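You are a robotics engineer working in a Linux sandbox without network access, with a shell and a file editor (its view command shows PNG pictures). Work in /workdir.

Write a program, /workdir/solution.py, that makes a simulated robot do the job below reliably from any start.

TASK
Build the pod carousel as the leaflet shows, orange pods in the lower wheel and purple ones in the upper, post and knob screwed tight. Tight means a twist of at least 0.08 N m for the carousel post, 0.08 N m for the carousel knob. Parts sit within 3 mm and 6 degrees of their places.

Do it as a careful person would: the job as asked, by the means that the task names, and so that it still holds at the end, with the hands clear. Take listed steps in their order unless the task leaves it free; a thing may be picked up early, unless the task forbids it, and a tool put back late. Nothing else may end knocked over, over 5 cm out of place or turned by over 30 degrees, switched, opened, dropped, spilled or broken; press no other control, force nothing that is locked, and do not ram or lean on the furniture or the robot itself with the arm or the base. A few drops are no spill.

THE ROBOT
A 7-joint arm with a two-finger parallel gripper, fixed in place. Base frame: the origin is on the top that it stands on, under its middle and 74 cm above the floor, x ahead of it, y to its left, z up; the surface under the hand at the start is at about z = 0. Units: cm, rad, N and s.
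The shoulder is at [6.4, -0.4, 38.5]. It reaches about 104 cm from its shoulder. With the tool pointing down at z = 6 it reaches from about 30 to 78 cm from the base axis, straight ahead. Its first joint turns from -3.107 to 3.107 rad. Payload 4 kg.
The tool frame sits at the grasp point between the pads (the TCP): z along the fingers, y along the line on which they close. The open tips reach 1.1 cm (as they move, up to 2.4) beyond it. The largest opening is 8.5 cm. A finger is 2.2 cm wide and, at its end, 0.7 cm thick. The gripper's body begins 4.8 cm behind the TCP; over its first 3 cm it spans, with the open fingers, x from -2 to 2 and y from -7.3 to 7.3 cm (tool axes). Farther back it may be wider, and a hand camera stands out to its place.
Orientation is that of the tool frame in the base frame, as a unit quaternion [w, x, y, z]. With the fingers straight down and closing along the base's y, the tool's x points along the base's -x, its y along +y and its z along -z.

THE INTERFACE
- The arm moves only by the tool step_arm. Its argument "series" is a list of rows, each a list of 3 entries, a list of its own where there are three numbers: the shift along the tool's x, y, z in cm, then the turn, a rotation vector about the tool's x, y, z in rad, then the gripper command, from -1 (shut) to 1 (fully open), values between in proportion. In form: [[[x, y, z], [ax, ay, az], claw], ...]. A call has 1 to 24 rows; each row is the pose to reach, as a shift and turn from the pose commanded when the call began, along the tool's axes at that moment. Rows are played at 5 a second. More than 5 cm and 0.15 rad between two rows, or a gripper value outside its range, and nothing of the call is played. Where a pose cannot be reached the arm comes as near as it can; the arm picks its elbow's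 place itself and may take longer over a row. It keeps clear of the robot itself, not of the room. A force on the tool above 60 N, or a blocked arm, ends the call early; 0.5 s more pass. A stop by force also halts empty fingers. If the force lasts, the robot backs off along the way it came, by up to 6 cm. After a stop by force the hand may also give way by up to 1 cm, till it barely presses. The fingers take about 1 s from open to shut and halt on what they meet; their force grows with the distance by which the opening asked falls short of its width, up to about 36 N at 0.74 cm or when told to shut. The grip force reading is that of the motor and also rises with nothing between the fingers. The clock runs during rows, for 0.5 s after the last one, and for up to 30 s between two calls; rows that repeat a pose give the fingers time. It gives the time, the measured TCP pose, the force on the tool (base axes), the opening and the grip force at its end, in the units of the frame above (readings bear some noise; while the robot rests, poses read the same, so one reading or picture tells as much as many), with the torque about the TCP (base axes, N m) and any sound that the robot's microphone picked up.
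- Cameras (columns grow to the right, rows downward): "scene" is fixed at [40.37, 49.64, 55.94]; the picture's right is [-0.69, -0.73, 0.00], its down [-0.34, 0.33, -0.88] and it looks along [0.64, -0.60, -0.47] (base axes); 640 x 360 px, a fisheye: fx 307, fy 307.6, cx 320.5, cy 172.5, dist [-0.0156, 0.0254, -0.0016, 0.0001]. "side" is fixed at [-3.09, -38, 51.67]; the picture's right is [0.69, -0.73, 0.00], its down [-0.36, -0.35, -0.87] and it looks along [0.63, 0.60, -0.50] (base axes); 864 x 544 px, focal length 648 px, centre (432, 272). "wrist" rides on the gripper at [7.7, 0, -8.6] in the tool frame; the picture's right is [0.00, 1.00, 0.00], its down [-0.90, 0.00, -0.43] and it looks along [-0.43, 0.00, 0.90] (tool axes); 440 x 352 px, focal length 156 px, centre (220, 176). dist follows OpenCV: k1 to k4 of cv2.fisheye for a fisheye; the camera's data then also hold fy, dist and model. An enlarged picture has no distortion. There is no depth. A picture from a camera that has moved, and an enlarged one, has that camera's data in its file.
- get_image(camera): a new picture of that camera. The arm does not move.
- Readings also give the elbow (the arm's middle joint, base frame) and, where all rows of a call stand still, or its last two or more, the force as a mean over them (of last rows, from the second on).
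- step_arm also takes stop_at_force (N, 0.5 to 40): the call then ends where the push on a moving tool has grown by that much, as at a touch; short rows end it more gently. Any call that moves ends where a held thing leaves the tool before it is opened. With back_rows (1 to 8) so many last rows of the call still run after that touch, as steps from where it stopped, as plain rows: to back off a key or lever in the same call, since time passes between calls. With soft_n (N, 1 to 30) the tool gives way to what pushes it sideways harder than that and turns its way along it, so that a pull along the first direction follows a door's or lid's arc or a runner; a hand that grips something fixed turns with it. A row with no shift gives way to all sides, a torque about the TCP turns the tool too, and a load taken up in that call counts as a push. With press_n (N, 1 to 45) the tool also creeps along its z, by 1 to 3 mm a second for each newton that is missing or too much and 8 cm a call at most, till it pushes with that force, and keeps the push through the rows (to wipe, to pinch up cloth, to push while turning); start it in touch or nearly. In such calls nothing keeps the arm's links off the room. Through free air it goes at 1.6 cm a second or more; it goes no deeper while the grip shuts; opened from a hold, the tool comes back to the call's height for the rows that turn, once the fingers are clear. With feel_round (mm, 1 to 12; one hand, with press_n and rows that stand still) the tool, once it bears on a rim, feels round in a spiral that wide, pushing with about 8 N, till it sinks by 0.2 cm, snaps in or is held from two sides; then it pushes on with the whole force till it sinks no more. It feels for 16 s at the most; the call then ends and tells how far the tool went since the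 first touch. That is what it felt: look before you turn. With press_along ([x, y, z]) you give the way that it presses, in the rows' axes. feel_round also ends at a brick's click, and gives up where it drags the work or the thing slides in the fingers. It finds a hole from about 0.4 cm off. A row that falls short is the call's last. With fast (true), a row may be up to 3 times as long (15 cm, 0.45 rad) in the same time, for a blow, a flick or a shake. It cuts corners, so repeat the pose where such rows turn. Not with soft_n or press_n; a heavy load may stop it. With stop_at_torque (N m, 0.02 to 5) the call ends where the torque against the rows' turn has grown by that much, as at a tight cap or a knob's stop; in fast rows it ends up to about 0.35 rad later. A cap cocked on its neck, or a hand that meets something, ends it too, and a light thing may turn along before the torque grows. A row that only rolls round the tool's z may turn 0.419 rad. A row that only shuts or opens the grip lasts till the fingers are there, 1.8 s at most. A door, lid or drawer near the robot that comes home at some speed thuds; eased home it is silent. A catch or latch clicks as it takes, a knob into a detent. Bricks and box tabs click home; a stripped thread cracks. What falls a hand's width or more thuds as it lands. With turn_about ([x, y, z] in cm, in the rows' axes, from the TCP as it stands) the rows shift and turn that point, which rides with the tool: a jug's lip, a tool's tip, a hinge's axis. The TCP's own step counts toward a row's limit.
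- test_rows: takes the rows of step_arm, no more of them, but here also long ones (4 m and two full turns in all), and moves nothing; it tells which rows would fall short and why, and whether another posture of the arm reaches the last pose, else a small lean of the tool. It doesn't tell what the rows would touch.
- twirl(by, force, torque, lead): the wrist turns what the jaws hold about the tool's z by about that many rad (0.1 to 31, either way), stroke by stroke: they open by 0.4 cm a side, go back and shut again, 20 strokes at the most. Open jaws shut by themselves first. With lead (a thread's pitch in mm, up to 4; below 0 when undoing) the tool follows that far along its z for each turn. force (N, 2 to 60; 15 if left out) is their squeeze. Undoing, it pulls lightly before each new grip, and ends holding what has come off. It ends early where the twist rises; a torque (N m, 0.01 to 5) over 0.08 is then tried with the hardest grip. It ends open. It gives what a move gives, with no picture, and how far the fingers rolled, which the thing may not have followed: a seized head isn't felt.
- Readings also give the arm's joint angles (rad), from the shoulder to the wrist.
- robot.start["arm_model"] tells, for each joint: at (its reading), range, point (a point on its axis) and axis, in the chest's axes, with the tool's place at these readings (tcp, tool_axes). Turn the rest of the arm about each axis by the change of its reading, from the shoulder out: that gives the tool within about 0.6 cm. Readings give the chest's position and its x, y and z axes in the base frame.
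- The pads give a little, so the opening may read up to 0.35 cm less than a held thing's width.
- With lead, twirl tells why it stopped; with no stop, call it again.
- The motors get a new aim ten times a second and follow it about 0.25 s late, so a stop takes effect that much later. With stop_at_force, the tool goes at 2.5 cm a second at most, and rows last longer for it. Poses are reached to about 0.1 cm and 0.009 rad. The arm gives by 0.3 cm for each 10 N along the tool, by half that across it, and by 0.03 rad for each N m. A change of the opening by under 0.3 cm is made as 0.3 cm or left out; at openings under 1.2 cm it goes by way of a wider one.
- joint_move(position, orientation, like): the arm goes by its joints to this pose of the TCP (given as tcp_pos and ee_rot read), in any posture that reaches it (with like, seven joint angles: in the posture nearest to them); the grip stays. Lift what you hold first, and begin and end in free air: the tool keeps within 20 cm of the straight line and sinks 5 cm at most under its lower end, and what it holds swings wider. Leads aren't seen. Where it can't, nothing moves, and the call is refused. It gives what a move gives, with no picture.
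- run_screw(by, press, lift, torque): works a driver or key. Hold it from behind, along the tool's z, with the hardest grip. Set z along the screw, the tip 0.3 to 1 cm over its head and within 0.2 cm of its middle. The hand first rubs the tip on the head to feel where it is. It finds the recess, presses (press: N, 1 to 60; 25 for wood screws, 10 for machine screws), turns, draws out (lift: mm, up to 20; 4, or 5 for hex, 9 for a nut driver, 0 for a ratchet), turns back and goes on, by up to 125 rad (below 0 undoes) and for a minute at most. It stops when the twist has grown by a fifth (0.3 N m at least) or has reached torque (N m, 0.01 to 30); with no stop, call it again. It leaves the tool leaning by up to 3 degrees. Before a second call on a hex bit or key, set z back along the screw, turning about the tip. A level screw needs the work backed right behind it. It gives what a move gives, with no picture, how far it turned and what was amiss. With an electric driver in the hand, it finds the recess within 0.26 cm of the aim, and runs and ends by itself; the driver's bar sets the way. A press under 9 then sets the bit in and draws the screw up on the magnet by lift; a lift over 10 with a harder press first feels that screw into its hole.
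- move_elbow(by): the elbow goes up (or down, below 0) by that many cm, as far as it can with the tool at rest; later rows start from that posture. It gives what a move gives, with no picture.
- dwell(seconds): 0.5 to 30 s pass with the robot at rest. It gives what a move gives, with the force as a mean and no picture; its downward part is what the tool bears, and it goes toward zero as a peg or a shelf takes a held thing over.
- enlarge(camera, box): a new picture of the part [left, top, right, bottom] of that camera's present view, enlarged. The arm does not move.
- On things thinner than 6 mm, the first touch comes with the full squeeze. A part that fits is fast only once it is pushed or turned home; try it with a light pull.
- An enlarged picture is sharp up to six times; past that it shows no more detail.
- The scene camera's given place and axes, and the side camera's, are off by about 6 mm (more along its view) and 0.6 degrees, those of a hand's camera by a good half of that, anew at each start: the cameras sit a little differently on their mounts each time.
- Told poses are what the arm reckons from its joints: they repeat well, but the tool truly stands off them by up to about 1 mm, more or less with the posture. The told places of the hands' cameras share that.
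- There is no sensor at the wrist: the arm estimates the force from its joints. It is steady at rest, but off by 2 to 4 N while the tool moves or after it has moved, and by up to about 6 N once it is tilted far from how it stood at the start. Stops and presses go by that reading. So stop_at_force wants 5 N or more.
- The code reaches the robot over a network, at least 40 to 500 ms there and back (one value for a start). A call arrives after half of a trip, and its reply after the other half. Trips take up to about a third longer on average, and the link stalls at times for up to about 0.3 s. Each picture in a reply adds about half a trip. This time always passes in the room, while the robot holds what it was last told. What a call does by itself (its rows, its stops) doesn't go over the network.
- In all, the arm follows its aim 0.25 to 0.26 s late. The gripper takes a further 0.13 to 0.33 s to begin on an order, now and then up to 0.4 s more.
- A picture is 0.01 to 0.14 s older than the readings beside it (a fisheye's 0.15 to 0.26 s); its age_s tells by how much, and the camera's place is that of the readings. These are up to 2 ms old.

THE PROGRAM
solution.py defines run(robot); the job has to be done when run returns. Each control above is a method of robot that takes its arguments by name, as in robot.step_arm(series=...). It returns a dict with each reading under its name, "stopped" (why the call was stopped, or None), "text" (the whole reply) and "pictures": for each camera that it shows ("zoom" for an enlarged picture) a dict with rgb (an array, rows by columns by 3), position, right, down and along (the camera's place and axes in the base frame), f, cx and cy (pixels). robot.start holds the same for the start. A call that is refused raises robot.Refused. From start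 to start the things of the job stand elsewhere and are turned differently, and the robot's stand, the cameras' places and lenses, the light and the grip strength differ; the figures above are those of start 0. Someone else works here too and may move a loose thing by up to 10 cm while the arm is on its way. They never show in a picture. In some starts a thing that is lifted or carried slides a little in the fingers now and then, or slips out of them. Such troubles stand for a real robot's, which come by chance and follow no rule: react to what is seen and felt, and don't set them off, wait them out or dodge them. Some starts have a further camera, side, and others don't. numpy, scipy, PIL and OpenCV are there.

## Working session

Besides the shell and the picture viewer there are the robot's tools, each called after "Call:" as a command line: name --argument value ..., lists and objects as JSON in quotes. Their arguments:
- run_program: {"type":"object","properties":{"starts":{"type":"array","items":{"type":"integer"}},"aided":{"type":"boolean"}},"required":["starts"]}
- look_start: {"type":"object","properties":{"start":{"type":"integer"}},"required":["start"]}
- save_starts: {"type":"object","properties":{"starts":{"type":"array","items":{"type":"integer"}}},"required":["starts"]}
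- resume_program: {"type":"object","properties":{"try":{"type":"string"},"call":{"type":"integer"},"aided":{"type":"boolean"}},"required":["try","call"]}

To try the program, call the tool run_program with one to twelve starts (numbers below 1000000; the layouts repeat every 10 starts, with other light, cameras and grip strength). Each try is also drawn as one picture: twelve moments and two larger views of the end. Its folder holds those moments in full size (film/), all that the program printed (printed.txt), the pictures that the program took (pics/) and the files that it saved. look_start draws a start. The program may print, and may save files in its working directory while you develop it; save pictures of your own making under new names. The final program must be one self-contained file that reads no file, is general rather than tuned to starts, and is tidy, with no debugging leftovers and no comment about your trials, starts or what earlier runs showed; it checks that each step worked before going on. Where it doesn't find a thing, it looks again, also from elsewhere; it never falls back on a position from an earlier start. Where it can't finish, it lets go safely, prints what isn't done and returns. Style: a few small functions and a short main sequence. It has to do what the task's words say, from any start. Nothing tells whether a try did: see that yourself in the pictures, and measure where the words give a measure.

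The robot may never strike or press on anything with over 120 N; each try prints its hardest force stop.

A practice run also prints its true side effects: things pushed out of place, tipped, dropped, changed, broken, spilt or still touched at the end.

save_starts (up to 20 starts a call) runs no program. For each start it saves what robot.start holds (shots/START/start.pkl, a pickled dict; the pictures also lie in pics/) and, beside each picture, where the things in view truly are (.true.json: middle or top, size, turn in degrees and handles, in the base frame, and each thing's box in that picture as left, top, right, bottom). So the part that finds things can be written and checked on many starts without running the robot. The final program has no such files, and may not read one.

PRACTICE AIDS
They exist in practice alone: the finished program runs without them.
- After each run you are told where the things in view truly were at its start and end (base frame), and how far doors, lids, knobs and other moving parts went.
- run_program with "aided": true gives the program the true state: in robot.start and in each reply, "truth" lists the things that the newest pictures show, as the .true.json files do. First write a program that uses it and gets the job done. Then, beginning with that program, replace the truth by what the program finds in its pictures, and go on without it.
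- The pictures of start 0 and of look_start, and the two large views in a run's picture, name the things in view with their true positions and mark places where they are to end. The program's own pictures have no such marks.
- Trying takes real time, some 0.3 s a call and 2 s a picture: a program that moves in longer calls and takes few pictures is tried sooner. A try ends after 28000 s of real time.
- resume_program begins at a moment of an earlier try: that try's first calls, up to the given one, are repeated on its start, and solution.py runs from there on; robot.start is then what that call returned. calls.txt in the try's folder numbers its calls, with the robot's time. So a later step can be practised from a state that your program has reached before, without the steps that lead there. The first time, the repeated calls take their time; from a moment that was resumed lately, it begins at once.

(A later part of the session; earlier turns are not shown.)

```bash
cd /workdir && ls && wc -l src/*
```

```text
build.py
dev.py
ds.py
dv.py
lib0.py
mont.py
pics
runs
shots
sl.py
solution.py
src
st.py
start0
sub.py
tmp
v.py
  268 src/a_geom.py
  130 src/b_see.py
   86 src/c_find.py
  154 src/d_room.py
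  186 src/e_arm.py
  561 src/f_job.py
  119 src/z_dev.py
 1504 total
```

```bash
cd /workdir && cat src/a_geom.py src/b_see.py
```

```text
"""Builds the pod carousel, finding its parts with the wrist camera. Lengths are in cm, angles in rad."""
from collections import Counter
from contextlib import suppress
from dataclasses import dataclass
from functools import lru_cache
from itertools import product

import cv2
import numpy as np
from numpy.linalg import inv, norm
from scipy.ndimage import binary_fill_holes, map_coordinates
from scipy.optimize import least_squares, minimize
from scipy.spatial.transform import Rotation

X, Y, Z = np.eye(3)
DEG = np.pi / 180


class GiveUp(Exception):
    """The job cannot go on."""


class Retry(Exception):
    """A step went wrong and has to begin again."""


class Dropped(Retry):
    """The held part has left the fingers."""


# ---------------------------------------------------------------- poses (4 x 4 matrices, also in stacks)

def shift(v):
    v = np.asarray(v, float)
    pose = np.tile(np.eye(4), v.shape[:-1] + (1, 1))
    pose[..., :3, 3] = v
    return pose


def turn(axis, angle=1.0):
    v = np.asarray(angle, float)[..., None] * axis
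    pose = shift(0 * v)
    pose[..., :3, :3] = Rotation.from_rotvec(v.reshape(-1, 3)).as_matrix().reshape(v.shape + (3,))
    return pose


def up(height):
    return shift(np.asarray(height, float)[..., None] * Z)


def carry(pose, points):
    return np.asarray(points) @ pose[..., :3, :3].swapaxes(-1, -2) + pose[..., None, :3, 3]


def place_of(pose):
    return pose[..., :3, 3]


def rotvec(pose):
    return Rotation.from_matrix(pose[:3, :3]).as_rotvec()


def heading(v):
    return np.arctan2(v[..., 1], v[..., 0])


def circle(count):
    angle = np.arange(count) * 2 * np.pi / count
    return np.stack([np.cos(angle), np.sin(angle), 0 * angle], 1)


# ---------------------------------------------------------------- the parts

class Shape:
    """A part made of turned bodies, each given by its section as (radius, height) corners, anticlockwise.

    rests: the tilts in degrees at which it can lie, the usual one first.
    grip: how far up its axis it is held and how wide it is there.
    """

    def __init__(self, name, colour, section, rests=(0,), grip=None, cup=None):
        self.name, self.colour, self.rests, self.grip = name, colour, rests, grip
        bodies = [(np.zeros(3), section)] + [(at, cup) for at in (CUPS if cup else ())]
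        self.height = max(z for _, z in section)
        self.cones = np.array([[*at[:2], *a, *b] for at, s in bodies for a, b in zip(s, s[1:] + s[:1]) if a[0] + b[0]])
        rims = [self.rim(at, *corners) for at, s in bodies for corners in zip(s[-1:] + s, s, s[1:] + s[:1]) if corners[1][0]]
        self.rims = [np.concatenate(column) for column in zip(*rims)]
        self.pieces = [np.vstack([[x, y, 0] + r * circle(20) + z * Z for r, z in ((r0, z0), (r1, z1))])
                       for x, y, r0, z0, r1, z1 in self.cones if z1 > z0]
        self.pieces += [box((0, 3), (-0.5, 0.5), (0, 0.8)) @ turn(Z, k * 90 * DEG)[:3, :3] for k in range(4 if cup else 0)]
        self.hull = np.vstack(self.pieces)
        self.radius = norm(self.hull[:, :2], axis=1).max()

    @staticmethod
    def rim(at, before, corner, after):
        """Points round a corner of the section, their tangents, the normals on both sides and whether it is sharp."""
        ring = circle(max(16, int(30 * corner[0])))
        sides = [np.subtract(b, a) / norm(np.subtract(b, a)) for a, b in ((before, corner), (corner, after))]
        sharp = np.full(len(ring), sides[0] @ sides[1] < 0.8)
        return (at + corner[0] * ring + corner[1] * Z, np.cross(Z, ring), *(dz * ring - dr * Z for dr, dz in sides), sharp)

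    def outline(self, eye):
        """Points and tangents of the edges that face an eye, all in the part's frame."""
        points, tangents, first, second, sharp = self.rims
        front = [((eye - points) * normal).sum(1) > 0 for normal in (first, second)]
        shown = (front[0] != front[1]) | (sharp & front[0])
        points, tangents = [points[shown]], [tangents[shown]]
        for x, y, r0, z0, r1, z1 in self.cones:
            v = eye - [x, y, z0]
            cosine = ((z1 - z0) * r0 + (r1 - r0) * v[2]) / ((z1 - z0) * norm(v[:2]) + 1e-9)
            if z1 > z0 and abs(cosine) < 1:
                count = int(np.ceil(np.hypot(r1 - r0, z1 - z0) / 0.2))
                for angle in heading(v) + np.arccos(cosine) * np.array([-1, 1]):
                    out = np.cos(angle) * X + np.sin(angle) * Y
                    side = (r1 - r0) * out + (z1 - z0) * Z
                    points.append([x, y, z0] + r0 * out + np.outer((np.arange(count) + 0.5) / count, side))
                    tangents.append(np.tile(side / norm(side), (count, 1)))
        return np.vstack(points), np.vstack(tangents)

    def hides(self, points, eye):
        """Which of the points the part hides from an eye, all in the part's frame."""
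        x, y, r0, z0, r1, z1 = self.cones.T[:, None]
        way = (eye - points) / norm(eye - points, axis=1, keepdims=True)
        px, py, pz, dx, dy, dz = (column[:, None] for column in (*points.T, *way.T))
        px, py, pz, dr, dh = px - x, py - y, pz - z0, r1 - r0, z1 - z0 + 1e-4
        radius, growth = r0 - 0.02 * np.sign(z1 - z0) + pz * dr / dh, dz * dr / dh
        a, b, c = dx * dx + dy * dy - growth ** 2, px * dx + py * dy - radius * growth, px * px + py * py - radius ** 2
        with np.errstate(invalid='ignore', divide='ignore'):
            far = (np.sqrt(b * b - a * c) * np.array([-1, 1])[:, None, None] - b) / a
            along = (pz + far * dz) / dh
            return ((far > 0.1) & (along > 0) & (along < 1)).any((0, 2))


def box(*spans):
    return np.array(list(product(*spans)), float)


def tube(radius, height):
    return [(0.74, 0), (radius, 0), (radius, height), (0.74, height)]


def pod(name, colour):
    section = [(0, 0), (1.82, 0), (2.28, 4.32), (2.52, 4.32), (2.52, 4.42), (0, 4.42)]
    return Shape(name, colour, section, (0, 82, 180), (3.7, 4.8))


CUPS = 5.5 * circle(4)
FOOT = Shape('foot', 'black', [(0, 0), (5.8, 0), (6, 0.3), (6, 1), (1.6, 1.85), (0.4, 1.85), (0.4, 2.8), (0, 2.8)])
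POST = Shape('post', 'grey', [(0, 0), (1.48, 0), (1.48, 1.4), (0.69, 1.4), (0.69, 11.77), (0.51, 12.1), (0.26, 12.1),
                              (0.26, 13.1), (0, 13.1)], (94, 0), (9, 1.4))
BEARING = Shape('bearing', 'brass', tube(1.88, 1.2), (0,), (0.6, 3.8))
WHEEL = Shape('wheel', 'green', tube(1.39, 2.4), (0,), (1.8, 2.8),
              cup=[(0, 0), (2.44, 0), (2.6, 1.62), (2.29, 1.62), (2.1, 0.37), (0, 0.37)])
SLEEVE = Shape('sleeve', 'grey', tube(1.3, 4.4), (0, 90), (2.8, 2.6))
KNOB = Shape('knob', 'black', [(0, 0), (1, 0), (1, 1.2), (0.83, 1.83), (0.83, 2.6), (1.68, 3.13), (1.68, 4.24), (1.41, 4.8),
                               (0, 4.8)], (78, 0, 180), (3.7, 3.4))
PODS = ORANGE, PURPLE = pod('orange pod', 'orange'), pod('purple pod', 'purple')
SHAPES = [FOOT, POST, BEARING, WHEEL, SLEEVE, KNOB, ORANGE, PURPLE]
CAROUSEL = Shape('carousel', None, [(0, 0), (8.1, 0), (8.1, 16), (0, 16)])
LEAFLET = np.array([(-21, 15, 26.4), (-21, 0, 0.4), (21, 0, 0.4), (21, 15, 26.4)])
STAND = box((-21, 21), (0, 19.5), [0])


@dataclass(eq=False)
class Thing:
    shape: Shape
    pose: np.ndarray
    match: float = 0.0
    blur: float = 9.0

    def point(self, height):
        return carry(self.pose, [height * Z])[0]

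    @property
    def middle(self):
        return self.point(self.shape.height / 2)

    @property
    def lying(self):
        return abs(self.pose[2, 2]) < 0.7

    @property
    def pieces(self):
        return [carry(self.pose, piece) for piece in self.shape.pieces]

    def hides(self, points, eye):
        back = inv(self.pose)
        return self.shape.hides(carry(back, points), carry(back, [eye])[0])


def resting(shape, tilt, yaw, xy):
    """The part lying on the table, its middle over xy."""
    pose = turn(Z, yaw) @ turn(Y, tilt * DEG) @ up(-shape.height / 2)
    return Thing(shape, shift([*xy[:2], -carry(pose, shape.hull)[:, 2].min()]) @ pose)


# ---------------------------------------------------------------- the hand

LENS = shift([7.7, 0, -8.6]) @ turn(Y, -25.58 * DEG) @ turn(Z, 90 * DEG)
FOCAL, WIDE, HIGH = 156, 440, 352


def tip(opening):
    """How far the finger tips reach beyond the TCP."""
    return np.sqrt(5.75 ** 2 - (opening / 2 - 0.55) ** 2) - 3.3


def hand_boxes(opening):
    """The fingers, their links and the palm as spans along the tool's axes."""
    h, t = opening / 2, tip(opening)
    finger = [((-1.1, 1.1), (h, h + 0.7), (t - 3.75, t)), ((-0.8, 0.8), (h + 0.7, h + 1.35), (t - 3.75, t - 0.7)),
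              ((-1.4, 1.4), (h, h + 3.2), (t - 5.5, t - 3.4)), ((-1.9, 1.9), (h, 6.3 + opening / 8.5), (-9, t - 5)),
              ((-1.9, 1.9), (0.6 * h, h), (-9, t - 5.6))]
    return [(x, (side * y[0], side * y[1]), z) for side in (-1, 1) for x, y, z in finger] + [((-1.9, 1.9), (-3.7, 3.7), (-9.3, -4.8))]


def skin(spans, spacing):
    """Points on the surface of a box."""
    lines = [np.linspace(a, b, int(np.ceil(abs(b - a) / spacing)) + 1) for a, b in spans]
    points = box(*lines)
    return points[np.isclose(points[..., None], spans).any((1, 2))]


@lru_cache(None)
def hand_points(opening):
    """Points on the whole hand, with its cameras and the wrist."""
    fittings = [((-5.5, -3.3), (-1.7, 1.7), (-12.2, -8.7)), ((3.5, 9.8), (-1.4, 1.4), (-12, -8.6)),
                ((3.5, 7.8), (-4.4, 4.4), (-17, -14.2))]
    wrist = [(3.8 if z > -25 else 5) * circle(16) + z * Z for z in np.arange(-9.4, -36, -1.8)]
    return np.vstack([skin(spans, 0.75 if spans[0][1] < 1.2 else 1.4) for spans in hand_boxes(opening) + fittings] + wrist)


def pointing(yaw, lean):
    """The tool with its fingers down, then leant by lean toward yaw, the side that its camera is on."""
    return turn(Z, yaw) @ turn(Y, -np.asarray(lean)) @ turn(X, np.pi)


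# ---------------------------------------------------------------- the arm's joints, with the elbow up

SHOULDER, UPPER_ARM, FOREARM, HAND = np.array([6.0, 0, 38.5]), 42.08, 31.43, 30.95


def joints(tool):
    wrist = place_of(tool) - HAND * tool[..., :3, 2] - SHOULDER
    elbow = np.arccos(np.clip(((wrist ** 2).sum(-1) - UPPER_ARM ** 2 - FOREARM ** 2) / (2 * UPPER_ARM * FOREARM), -1, 1))
    shoulder = (np.arctan2(norm(wrist[..., :2], axis=-1), wrist[..., 2])
                - np.arctan2(FOREARM * np.sin(elbow), UPPER_ARM + FOREARM * np.cos(elbow)))
    rest = turn(Y, -shoulder - elbow) @ turn(Z, -heading(wrist)) @ tool @ turn(Z, np.pi)
    side = np.where(rest[..., 0, 2] < 0, -1, 1)
    return np.stack([heading(wrist), shoulder, 0 * elbow, elbow, -np.arctan2(side * rest[..., 1, 2], side * rest[..., 0, 2]),
                     side * np.arccos(rest[..., 2, 2].clip(-1, 1)), -np.arctan2(side * rest[..., 2, 1], -side * rest[..., 2, 0])], -1)


def tool_at(q):
    q = np.moveaxis(q, -1, 0)
    return (shift(SHOULDER) @ turn(Z, q[0]) @ turn(Y, q[1]) @ up(UPPER_ARM) @ turn(Z, -q[2]) @ turn(Y, q[3]) @ up(FOREARM)
            @ turn(Z, -q[4]) @ turn(Y, q[5]) @ turn(Z, np.pi - q[6]) @ up(HAND))


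def strain(tools, rise):
    """The cost of moving straight up by rise from these poses: it grows near limits and the wrist's dead point."""
    heights = np.linspace(0, rise, int(rise / 3) + 2)
    q = joints(up(heights)[:, None] @ tools)
    spare = np.min([q[..., 3] - 0.3, 2.48 - q[..., 3], abs(q[..., 5]) - 0.3, 1.97 - abs(q[..., 5]), 2.1 - q[..., 1],
                    2.9 - abs(q[..., 0])], (0, 1))
    twist = np.interp(abs(q[..., 6]).max(0), [2.6, 2.85, np.pi], [0, 1, 5])
    smooth = abs(np.diff(np.unwrap(q, axis=0), axis=0)).max((0, 2)) < 0.4
    return np.where(smooth & (spare > 0), 4 * np.maximum(0.25 - spare, 0) + twist, np.inf)


# ---------------------------------------------------------------- pictures

class View:
    """A wrist picture with its camera's pose, as logarithms of brightness, red over green and green over blue."""

    def __init__(self, picture, tool, opening, mount=np.eye(4), datum=np.eye(4)):
        self.told = shift(picture['position'])
        self.told[:3, :3] = np.transpose([picture['right'], picture['down'], picture['along']])
        self.focal, self.centre = picture['f'], np.array([picture['cx'], picture['cy']]) - 0.5
        self.tool, self.opening, self.camera = tool, opening, datum @ self.told @ mount
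        logs = np.log(cv2.GaussianBlur(picture['rgb'].astype(np.float32), (0, 0), 0.7) + 4)
        self.image = np.dstack([logs.mean(2), logs[..., 0] - logs[..., 1], logs[..., 1] - logs[..., 2]])
        self.size = self.image.shape[:2]
        self.slopes = {}

    @property
    def eye(self):
        return place_of(self.camera)

    def project(self, points):
        v = carry(inv(self.camera), points)
        return self.centre + self.focal * v[..., :2] / np.maximum(v[..., 2:], 0.3)

    def on_level(self, pixel, z):
        ray = self.camera[:3, :3] @ [*(pixel - self.centre), self.focal]
        return self.eye + ray * (z - self.eye[2]) / min(ray[2], -1e-3)

    def inside(self, pixels, margin=2):
        return ((pixels > margin) & (pixels < np.array(self.size[::-1]) - 1 - margin)).all(-1)

    def paint(self, pieces, grow=0):
        """The pixels that these convex pieces cover."""
        mask = np.zeros(self.size, np.uint8)
        for piece in pieces:
            corners = np.clip(self.project(piece), -3000, 3000) * 16
            cv2.fillConvexPoly(mask, cv2.convexHull(corners.astype(np.int32)), 1, cv2.LINE_8, 4)
        return widen(mask, grow)

    def hand_mask(self):
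        return self.paint([carry(self.tool, box(*spans)) for spans in hand_boxes(self.opening)], 0.045 * self.focal)

    def behind_hand(self, points):
        back = inv(self.tool)
        start, eye = carry(back, points)[:, None, :, None], carry(back, [self.eye])[0][:, None]
        with np.errstate(invalid='ignore', divide='ignore'):
            cuts = (np.array(hand_boxes(self.opening)) - start) / (eye - start)
        return (np.maximum(cuts.min(3).max(2), 0) < cuts.max(3).min(2)).any(1)

    def edge(self, pixels, normals, blur):
        """From 0 to 1: how plain a step in colour lies across the normals at these pixels."""
        if blur not in self.slopes:
            smooth = cv2.GaussianBlur(self.image * np.float32([1, 2.5, 2]), (0, 0), blur)
            self.slopes[blur] = [cv2.Sobel(smooth, -1, k, 1 - k, scale=(blur + 0.5) / 3.2) for k in (1, 0)]
        pixels = pixels.astype(np.float32)
        change = sum(cv2.remap(slope, pixels, None, cv2.INTER_LINEAR) * normals[:, k, None].astype(np.float32)
                     for k, slope in enumerate(self.slopes[blur]))
        step = np.sqrt(np.einsum('ijk,ijk->ij', change, change))
        return step / (step + 0.6)


def disc(radius):
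    return cv2.getStructuringElement(cv2.MORPH_ELLIPSE, (2 * int(round(radius)) + 1,) * 2)


def widen(mask, pixels):
    return cv2.dilate(mask.astype(np.uint8), disc(pixels)) > 0


def across(ways):
    return ways[:, ::-1] * [1, -1] / (norm(ways, axis=1, keepdims=True) + 1e-12)


def visible_edges(view, things, others=()):
    """The things' edge points that the view shows, their normals in the picture, and their share of all edge points."""
    points, ahead = [], []
    for thing in things:
        at, tangent = thing.shape.outline(carry(inv(thing.pose), [view.eye])[0])
        points.append(carry(thing.pose, at))
        ahead.append(carry(thing.pose, at + 0.01 * tangent))
    some = slice(None, None, sum(map(len, points)) // 500 + 1)
    points, ahead = np.vstack(points)[some], np.vstack(ahead)[some]
    own = ~np.any([thing.hides(points, view.eye) for thing in things], 0)
    points, ahead = points[own], ahead[own]
    pixels = view.project(points)
    shown = view.inside(pixels) & ~view.behind_hand(points)
    for other in others:
        shown &= ~other.hides(points, view.eye)
    return points[shown], across((view.project(ahead) - pixels)[shown]), shown.mean()


def fit(view, things, slack, others=(), axes=np.eye(4)):
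    """Moves the things, as one body, onto the view's edges. Returns how well they then match.

    slack: how far they may be off, as three shifts and three turns along the axes.
    """
    random = np.random.default_rng(0)
    slack = np.array(slack, float)
    spread = np.diag(slack)
    for _ in range(5):
        points, normals, _ = visible_edges(view, things, others)
        if len(points) < 20:
            return 0.0
        frame = shift(things[0].middle - place_of(axes)) @ axes
        pixels = view.project(points)
        nudges = frame @ shift(np.eye(6, 3) * 1e-4) @ turn(np.eye(6, 3, -3) * 1e-4) @ inv(frame)
        motion = (view.project(carry(nudges, points)) - pixels) / 1e-4
        best = np.zeros(6)
        for _ in range(3):
            tries = best + random.standard_normal((200, 6)) @ spread
            moves = np.tensordot(tries, motion, 1)
            reach = (moves * normals).sum(2).std(0).mean()
            blur = 2.0 ** np.clip(np.round(np.log2(reach / 2 + 1e-6)), 0, 3)
            elite = tries[np.argsort(-view.edge(pixels + moves, normals, blur).mean(1))[:30]]
            best = elite.mean(0)
            spread = np.linalg.cholesky(0.8 * np.cov(elite.T) + 0.2 * spread.T @ spread + 1e-14 * np.eye(6)).T
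        for thing in things:
            thing.pose = frame @ shift(best[:3]) @ turn(best[3:]) @ inv(frame) @ thing.pose
    return match(view, things, others)


def match(view, things, others=()):
    """From 0 to 1: how well the things' edges lie on those of the view."""
    points, normals, _ = visible_edges(view, things, others)
    if len(points) < 20:
        return 0.0
    gap = max(2.0, 0.09 * view.focal / norm(things[0].middle - view.eye))
    before, at, after = view.edge(view.project(points) + np.multiply.outer([-gap, 0, gap], normals), normals, 1.0)
    return float(np.mean((at > 0.1) & (at > before) & (at > after)) + at.mean() + np.percentile(at, 25)) / 3
```

```bash
cd /workdir && cat src/c_find.py src/d_room.py
```

```text
# ---------------------------------------------------------------- finding things

def tints(view, wood):
    """For each colour of the parts, how far each pixel leans toward it: about 0 on the table, 1 on such a part."""
    smooth = cv2.GaussianBlur(view.image, (0, 0), 0.7)
    red, yellow = smooth[..., 1] - wood[0], smooth[..., 2] - wood[1]
    grey, warm = -red / 0.26 - yellow / 0.48, red / 0.4 + yellow
    return {'grey': grey, 'black': grey, 'orange': warm, 'brass': warm,
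            'green': np.minimum(-red / 0.4, (yellow - red) / 0.28), 'purple': np.minimum(red - yellow, -yellow) / 0.55}


def has_colour(view, thing, wood, tint):
    """Whether the thing's place in the view has its colour, and the surroundings have not."""
    scale = view.focal / norm(thing.middle - view.eye)
    mask = view.paint(thing.pieces)
    around = widen(mask, scale) & ~widen(mask, 0.3 * scale)
    light, red, yellow = np.median(view.image[mask], 0) - [np.median(view.image[around, 0]), *wood]
    inner, outer = (np.percentile(tint[thing.shape.colour][area], share) for area, share in ((mask, 80), (around, 70)))
    shade = {'orange': red > 0.42 * yellow, 'brass': red < 0.42 * yellow, 'black': light < -0.45, 'grey': light > -0.75}
    return outer < 0.55 and inner - outer > 0.45 and shade.get(thing.shape.colour, True)


def blobs(mask, least):
    count, labels, stats, _ = cv2.connectedComponentsWithStats(mask.astype(np.uint8))
    return [labels == k for k in range(1, count) if stats[k, cv2.CC_STAT_AREA] >= least]


def guesses(view, blob, shape, tilt):
    """The two likeliest ways in which the part, at this tilt, could lie so as to make the blob."""
    pixels = np.argwhere(blob)[:, ::-1]
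    centre, main = pixels.mean(0), np.linalg.eigh(np.cov(pixels.T))[1][:, 1]
    yaw = heading(view.on_level(centre + main, 1) - view.on_level(centre, 1))
    turns = range(0, 90, 10) if shape is WHEEL else range(0, 360, 180 if shape is POST else 30) if tilt % 180 else [0]
    shares = (0.3, 0.4, 0.5, 0.6) if shape is POST else (0.6,) if len(turns) > 1 else (0.4, 0.6, 0.8, 1)
    found = []
    for extra, share in product(turns, shares):
        thing = resting(shape, tilt, yaw + extra * DEG, (0, 0))
        anchor = thing.point((1 - share if tilt == 180 else share) * shape.height)
        thing.pose = shift(view.on_level(centre, anchor[2]) - anchor) @ thing.pose
        scale = view.focal / norm(thing.middle - view.eye)
        mask = view.paint(thing.pieces)
        if scale < (1.8 if shape is FOOT else 4) or not (0.15 if shape.colour == 'grey' else 0.3) < len(pixels) / (mask.sum() + 1) < 1.6:
            break
        if widen(mask, 0.6 * scale)[blob].mean() > 0.85:
            points, normals, share_seen = visible_edges(view, [thing])
            if share_seen > 0.85:
                found.append((view.edge(view.project(points)[None], normals, 2.0).mean(), extra, thing))
    found.sort(key=lambda guess: -guess[0])
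    return [thing for _, _, thing in found[:1] + [guess for guess in found if guess[1] != found[0][1]][:1]]


def settle(view, thing, slack, others=()):
    """Fits a thing that lies on the table: along it, across it and in its turn. Returns how well it matches."""
    long = 2.5 if thing.lying and thing.shape is POST else 1
    spin = slack / (0.5 * thing.shape.height) if thing.lying else slack / 4 if thing.shape is WHEEL else 0
    thing.match = fit(view, [thing], [slack * long, slack, 0, 0, 0, spin], others, turn(Z, heading(thing.pose[:3, 2])))
    thing.blur = norm(thing.middle - view.eye) / view.focal
    return thing.match


def detect(view, wood, hidden, known, wanted):
    """The parts in the view, apart from the known ones and hidden pixels. wanted: pairs of shape and tilt."""
    tint = tints(view, wood)
    plain = (tint['green'] < 0.5) & (tint['purple'] < 0.5)
    dark = view.image[..., 0] < np.median(view.image[..., 0]) - 0.5
    seeds = [(tint['green'] > 0.5, ['green']), (tint['purple'] > 0.5, ['purple']), (tint['brass'] > 0.6, ['orange', 'brass']),
             (plain & dark & (tint['grey'] > 0.5), ['black']), (plain & (tint['grey'] > 0.7), ['black', 'grey']),
             (plain & (tint['grey'] > 0.35), ['grey'])]
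    scale = view.focal / view.eye[2]
    masks = [view.paint(thing.pieces, 0.4 * scale) for thing in known]
    found = []
    for seed, colours in seeds:
        seed = cv2.morphologyEx((seed & ~hidden).astype(np.uint8), cv2.MORPH_CLOSE, np.ones((3, 3)))
        for blob in blobs(binary_fill_holes(seed) if len(blobs(seed, 30000)) == 0 else seed, max(15, 1.2 * scale ** 2)):
            around = widen(blob, 1.2 * scale) & ~widen(blob, 0.4 * scale) & ~hidden
            if (tint['grey'][around] < 0.55).sum() <= 0.45 * around.sum() or any(mask[blob].mean() > 0.85 for mask in masks):
                continue
            fits = [thing for shape, tilt in wanted if shape.colour in colours for thing in guesses(view, blob, shape, tilt)
                    if settle(view, thing, 0.3) > 0.25 and settle(view, thing, 0.1) > 0.33
                    and view.paint(thing.pieces, 3)[blob].mean() > 0.8 and has_colour(view, thing, wood, tint)]
            if fits:
                found.append(max(fits, key=lambda thing: thing.match))
                masks.append(view.paint(found[-1].pieces, 0.4 * scale))
    return found


# ---------------------------------------------------------------- what stands where

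REACH, FINE = 125, 4
GROUND = box(np.arange(-REACH, REACH) + 0.5, np.arange(-REACH, REACH) + 0.5, [0])
TALL = np.where(norm(GROUND, axis=1) < 52, 28, 70)
ROBOT = [box((-12, 12), (-13.5, 22.5), (0, 10.5)), np.vstack([[6, 0, z] + 6.5 * circle(16) for z in (0, 45)])]


def as_map(values):
    return values.reshape(2 * REACH, -1).astype(np.uint8)


class Room:
    """The loose parts, the carousel so far, and which squares of the table have been seen bare."""

    def __init__(self, stack, wood, leaflets=()):
        self.stack, self.wood, self.leaflets = stack, wood, leaflets
        self.loose, self.doubted, self.bad_holds, self.upset = [], [], [], set()
        self.last_seen = stack[0].middle if stack else None
        self.oddness, self.weight = np.ones(len(GROUND)), np.full(len(GROUND), 1e-9)
        self.table = self.floor = np.zeros(len(GROUND), bool)

    def see(self, view, held=()):
        """Takes in a picture: forgets what has gone, adds what is new and marks the bare table."""
        scale = view.focal / view.eye[2]
        pieces = [piece for thing in [*self.stack, *held] for piece in thing.pieces]
        hidden = view.hand_mask() | view.paint(pieces, 0.6 * scale)
        tint = tints(view, self.wood)
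        odd = np.max([tint['grey'], tint['green'], tint['purple'], tint['brass'] - 0.3], 0)
        for thing in list(self.loose):
            mask = view.paint(thing.pieces)
            if mask.sum() > 60 and view.inside(view.project(np.vstack(thing.pieces))).all() and not hidden[mask].any():
                if np.mean(odd[mask] > 0.4) < 0.05:
                    self.loose.remove(thing)
        sharp = [thing for thing in self.loose if thing.blur < 1.3 * norm(thing.middle - view.eye) / view.focal]
        wanted = [(shape, tilt) for shape in SHAPES[1:] for tilt in shape.rests[:None if shape in self.upset else 1]]
        for thing in detect(view, self.wood, hidden, sharp + self.doubted, wanted):
            self.add(thing)
        covered = view.paint([piece for thing in self.loose + self.stack for piece in thing.pieces], 0.6 * scale)
        hidden |= view.paint([carry(pose, np.vstack([LEAFLET, STAND])) for pose in self.leaflets], 0.4 * scale)
        pixels = view.project(GROUND)
        near = np.flatnonzero(view.inside(pixels) & (norm(GROUND - view.eye, axis=1) < 2.2 * view.eye[2]))
        column, row = pixels[near].round().astype(int).T
        weight = view.eye[2] ** 2 / norm(GROUND[near] - view.eye, axis=1) ** 4 * np.where(covered, 0.01, ~hidden)[row, column]
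        self.weight[near] += weight
        self.oddness[near] += (np.where(covered, 0.2, odd.clip(0, 1))[row, column] - self.oddness[near]) * weight / self.weight[near]

    def add(self, thing):
        rivals = [old for old in self.loose if norm(old.middle - thing.middle) < (5 if old.shape is thing.shape is POST else 3)]
        if all(thing.match > old.match - 0.1 * (old.shape is thing.shape) for old in rivals):
            self.loose = [old for old in self.loose if old not in rivals] + [thing]

    def like(self, part):
        """The loose things of the part's shape at the part's place."""
        return [thing for thing in self.loose if thing.shape is part.shape and norm(thing.middle - part.middle) < 2.5]

    def mapped(self, views):
        """Takes in views all round; outlines the table and, beyond its edge near the robot, the floor, where no wall stands."""
        for view in views:
            self.see(view)
        distance = norm(GROUND, axis=1)
        wood = cv2.morphologyEx(as_map((self.oddness < 0.22) & (distance > 22)), cv2.MORPH_OPEN, disc(2))
        bare, tiled = np.any(blobs(wood, 150), 0).ravel(), (self.oddness > 0.25) & (self.oddness < 0.85)
        beyond = (GROUND @ circle(180).T).astype(np.float32)
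        beyond -= beyond[bare].max(0)
        length = np.minimum((beyond[bare] > -4).sum(0), (abs(beyond[tiled] - 2) < 2).sum(0))
        front = np.argmax(length * (beyond[distance.argmin()] > -35))
        self.table = beyond.max(1) < 1
        self.floor = (beyond[:, front] > -1) & (beyond[:, [front - 45, front - 135]].max(1) < 0)
        return self

    def find_leaflet(self, views):
        """Finds the leaflet near the foot: roughly by its lower edge on the map, then by its outline in the views."""
        def oddness(xs, ys):
            cells = carry(poses, box(xs, ys, [0]))[..., :2] + REACH - 0.5
            return map_coordinates(self.oddness.reshape(2 * REACH, -1), np.moveaxis(cells, -1, 0), order=1).mean(-1)

        def outline(x, blur):
            pose, corners = rough @ shift([*x[:2], 0]) @ turn(Z, x[2] * DEG), LEAFLET
            points, ahead = (carry(pose, np.linspace(corners[:-1], corners[1:], 50)[part].reshape(-1, 3))
                             for part in (np.s_[:-1], np.s_[1:]))
            steps = []
            for view in views:
                pixels = view.project(points)
                way, shown = view.project(ahead) - pixels, view.inside(pixels) & ~view.behind_hand(points)
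                if shown.any():
                    steps.extend(view.edge(pixels[None, shown], across(way[shown]), blur)[0])
            return np.mean(steps or 0)

        odd, front = as_map(self.oddness > 0.45), np.linspace(-20, 20, 9)
        border = (widen(odd, 1) & widen(1 - odd, 1)).ravel() & (norm(GROUND - self.stack[0].middle, axis=1) < 38)
        poses = (shift(GROUND[border])[:, None] @ turn(Z, np.arange(0, 360, 3) * DEG)).reshape(-1, 4, 4)
        ends = [oddness([20 * s, 18.5 * s], [1.2, 2]) - oddness([22.3 * s, 24 * s], [0.4, 1.4]) for s in (-1, 1)]
        rough, x = poses[np.min([oddness(front, [1.2, 3]) - oddness(front, [-0.5, -2]), *ends], 0).argmax()], np.zeros(3)
        for blur in (4.0, 2.0, 1.0):
            start = {'initial_simplex': x + 0.2 * blur * np.eye(4, 3), 'maxfev': 40}
            x = minimize(lambda x: -outline(x, blur), x, method='Nelder-Mead', options=start).x
        return [rough @ shift([*x[:2], 0]) @ turn(Z, x[2] * DEG)] if outline(x, 1.0) > 0.42 else []

    def relief(self, without=None, also=()):
        pieces = [piece for thing in [*self.loose, *self.stack, *also] if thing is not without for piece in thing.pieces]
        return Relief(ROBOT + pieces, self.leaflets, ((self.oddness > 0.45) | ~self.table) & ~self.floor)

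    def clearings(self):
        """For each square of the table, the distance to anything but bare table."""
        return distances((self.oddness < 0.33) & (self.relief().at(GROUND, 1) == 0) & self.table & ~self.floor)


def distances(free):
    return cv2.distanceTransform(cv2.medianBlur(as_map(free), 3), cv2.DIST_L2, 5).ravel()


class Relief:
    """Heights over the table, in layers: known things with three margins, and unknown ground with two."""

    def __init__(self, pieces, leaflets, odd):
        self.leaflets = leaflets
        heights = np.zeros((2 * REACH * FINE,) * 2, np.float32)
        for piece in sorted(pieces, key=lambda piece: piece[:, 2].max()):
            corners = ((piece[:, 1::-1] + REACH) * FINE - 0.5) * 16
            cv2.fillConvexPoly(heights, cv2.convexHull(corners.astype(np.int32)), float(piece[:, 2].max()), cv2.LINE_8, 4)
        odd = cv2.medianBlur(as_map(odd & (self.to_leaflet(GROUND) > 2.2)), 3)
        odd[REACH - 14:REACH + 14, REACH - 15:REACH + 24] = 0
        large = cv2.morphologyEx(cv2.morphologyEx(odd, cv2.MORPH_CLOSE, disc(2)), cv2.MORPH_OPEN, disc(3))
        unknown = np.maximum(5 * odd, as_map(TALL) * large)
        self.maps = [cv2.dilate(heights, disc(margin * FINE)) for margin in (0, 0.5, 1.25)]
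        self.maps += [cv2.dilate(unknown, disc(margin)).repeat(FINE, 0).repeat(FINE, 1) for margin in (0, 3)]

    def at(self, points, layer):
        index = ((points[..., :2] + REACH) * FINE).astype(int).clip(0, len(self.maps[0]) - 1)
        return self.maps[layer][index[..., 0], index[..., 1]]

    def to_leaflet(self, points):
        """How far points are from the leaflet and its stand."""
        for pose in self.leaflets:
            x, y, z = np.moveaxis(carry(inv(pose), points), -1, 0)
            return np.max([abs(x) - 21, 0.5 * (z - 0.4) - 0.866 * y, z - 26.5, y - 19.5], 0)
        return np.full(points.shape[:-1], 99.0)

    def crowding(self, points):
        """For each set of points: infinite if it touches something known, else a cost for coming near things."""
        sunk = [self.at(points, layer) - points[..., 2] for layer in range(5)]
        cost = 1.5 * (sunk[1].max(-1) > -0.08) + 0.5 * (sunk[2].max(-1) > -0.08)
        cost += sum(weight * np.sqrt(np.maximum(depth, 0).sum(-1)) for weight, depth in zip((1.0, 0.07), sunk[3:]))
        cost += np.interp(self.to_leaflet(points).min(-1), [-2, 0, 1.5], [50, 3, 0], left=np.inf)
        return np.where(sunk[0].max(-1) > -0.08, np.inf, cost)

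    def danger(self, points):
        """How many points in transit come into the space to be left round things; those that may touch count far more."""
        z, leaflet = points[..., 2], self.to_leaflet(points)
        near = (np.maximum(self.at(points, 2), self.at(points, 4)) + 1.2 > z) | (leaflet < 1.5)
        return near.sum() + 30 * ((np.maximum(self.at(points, 0), self.at(points, 3)) > z) | (leaflet < 0)).sum()
```

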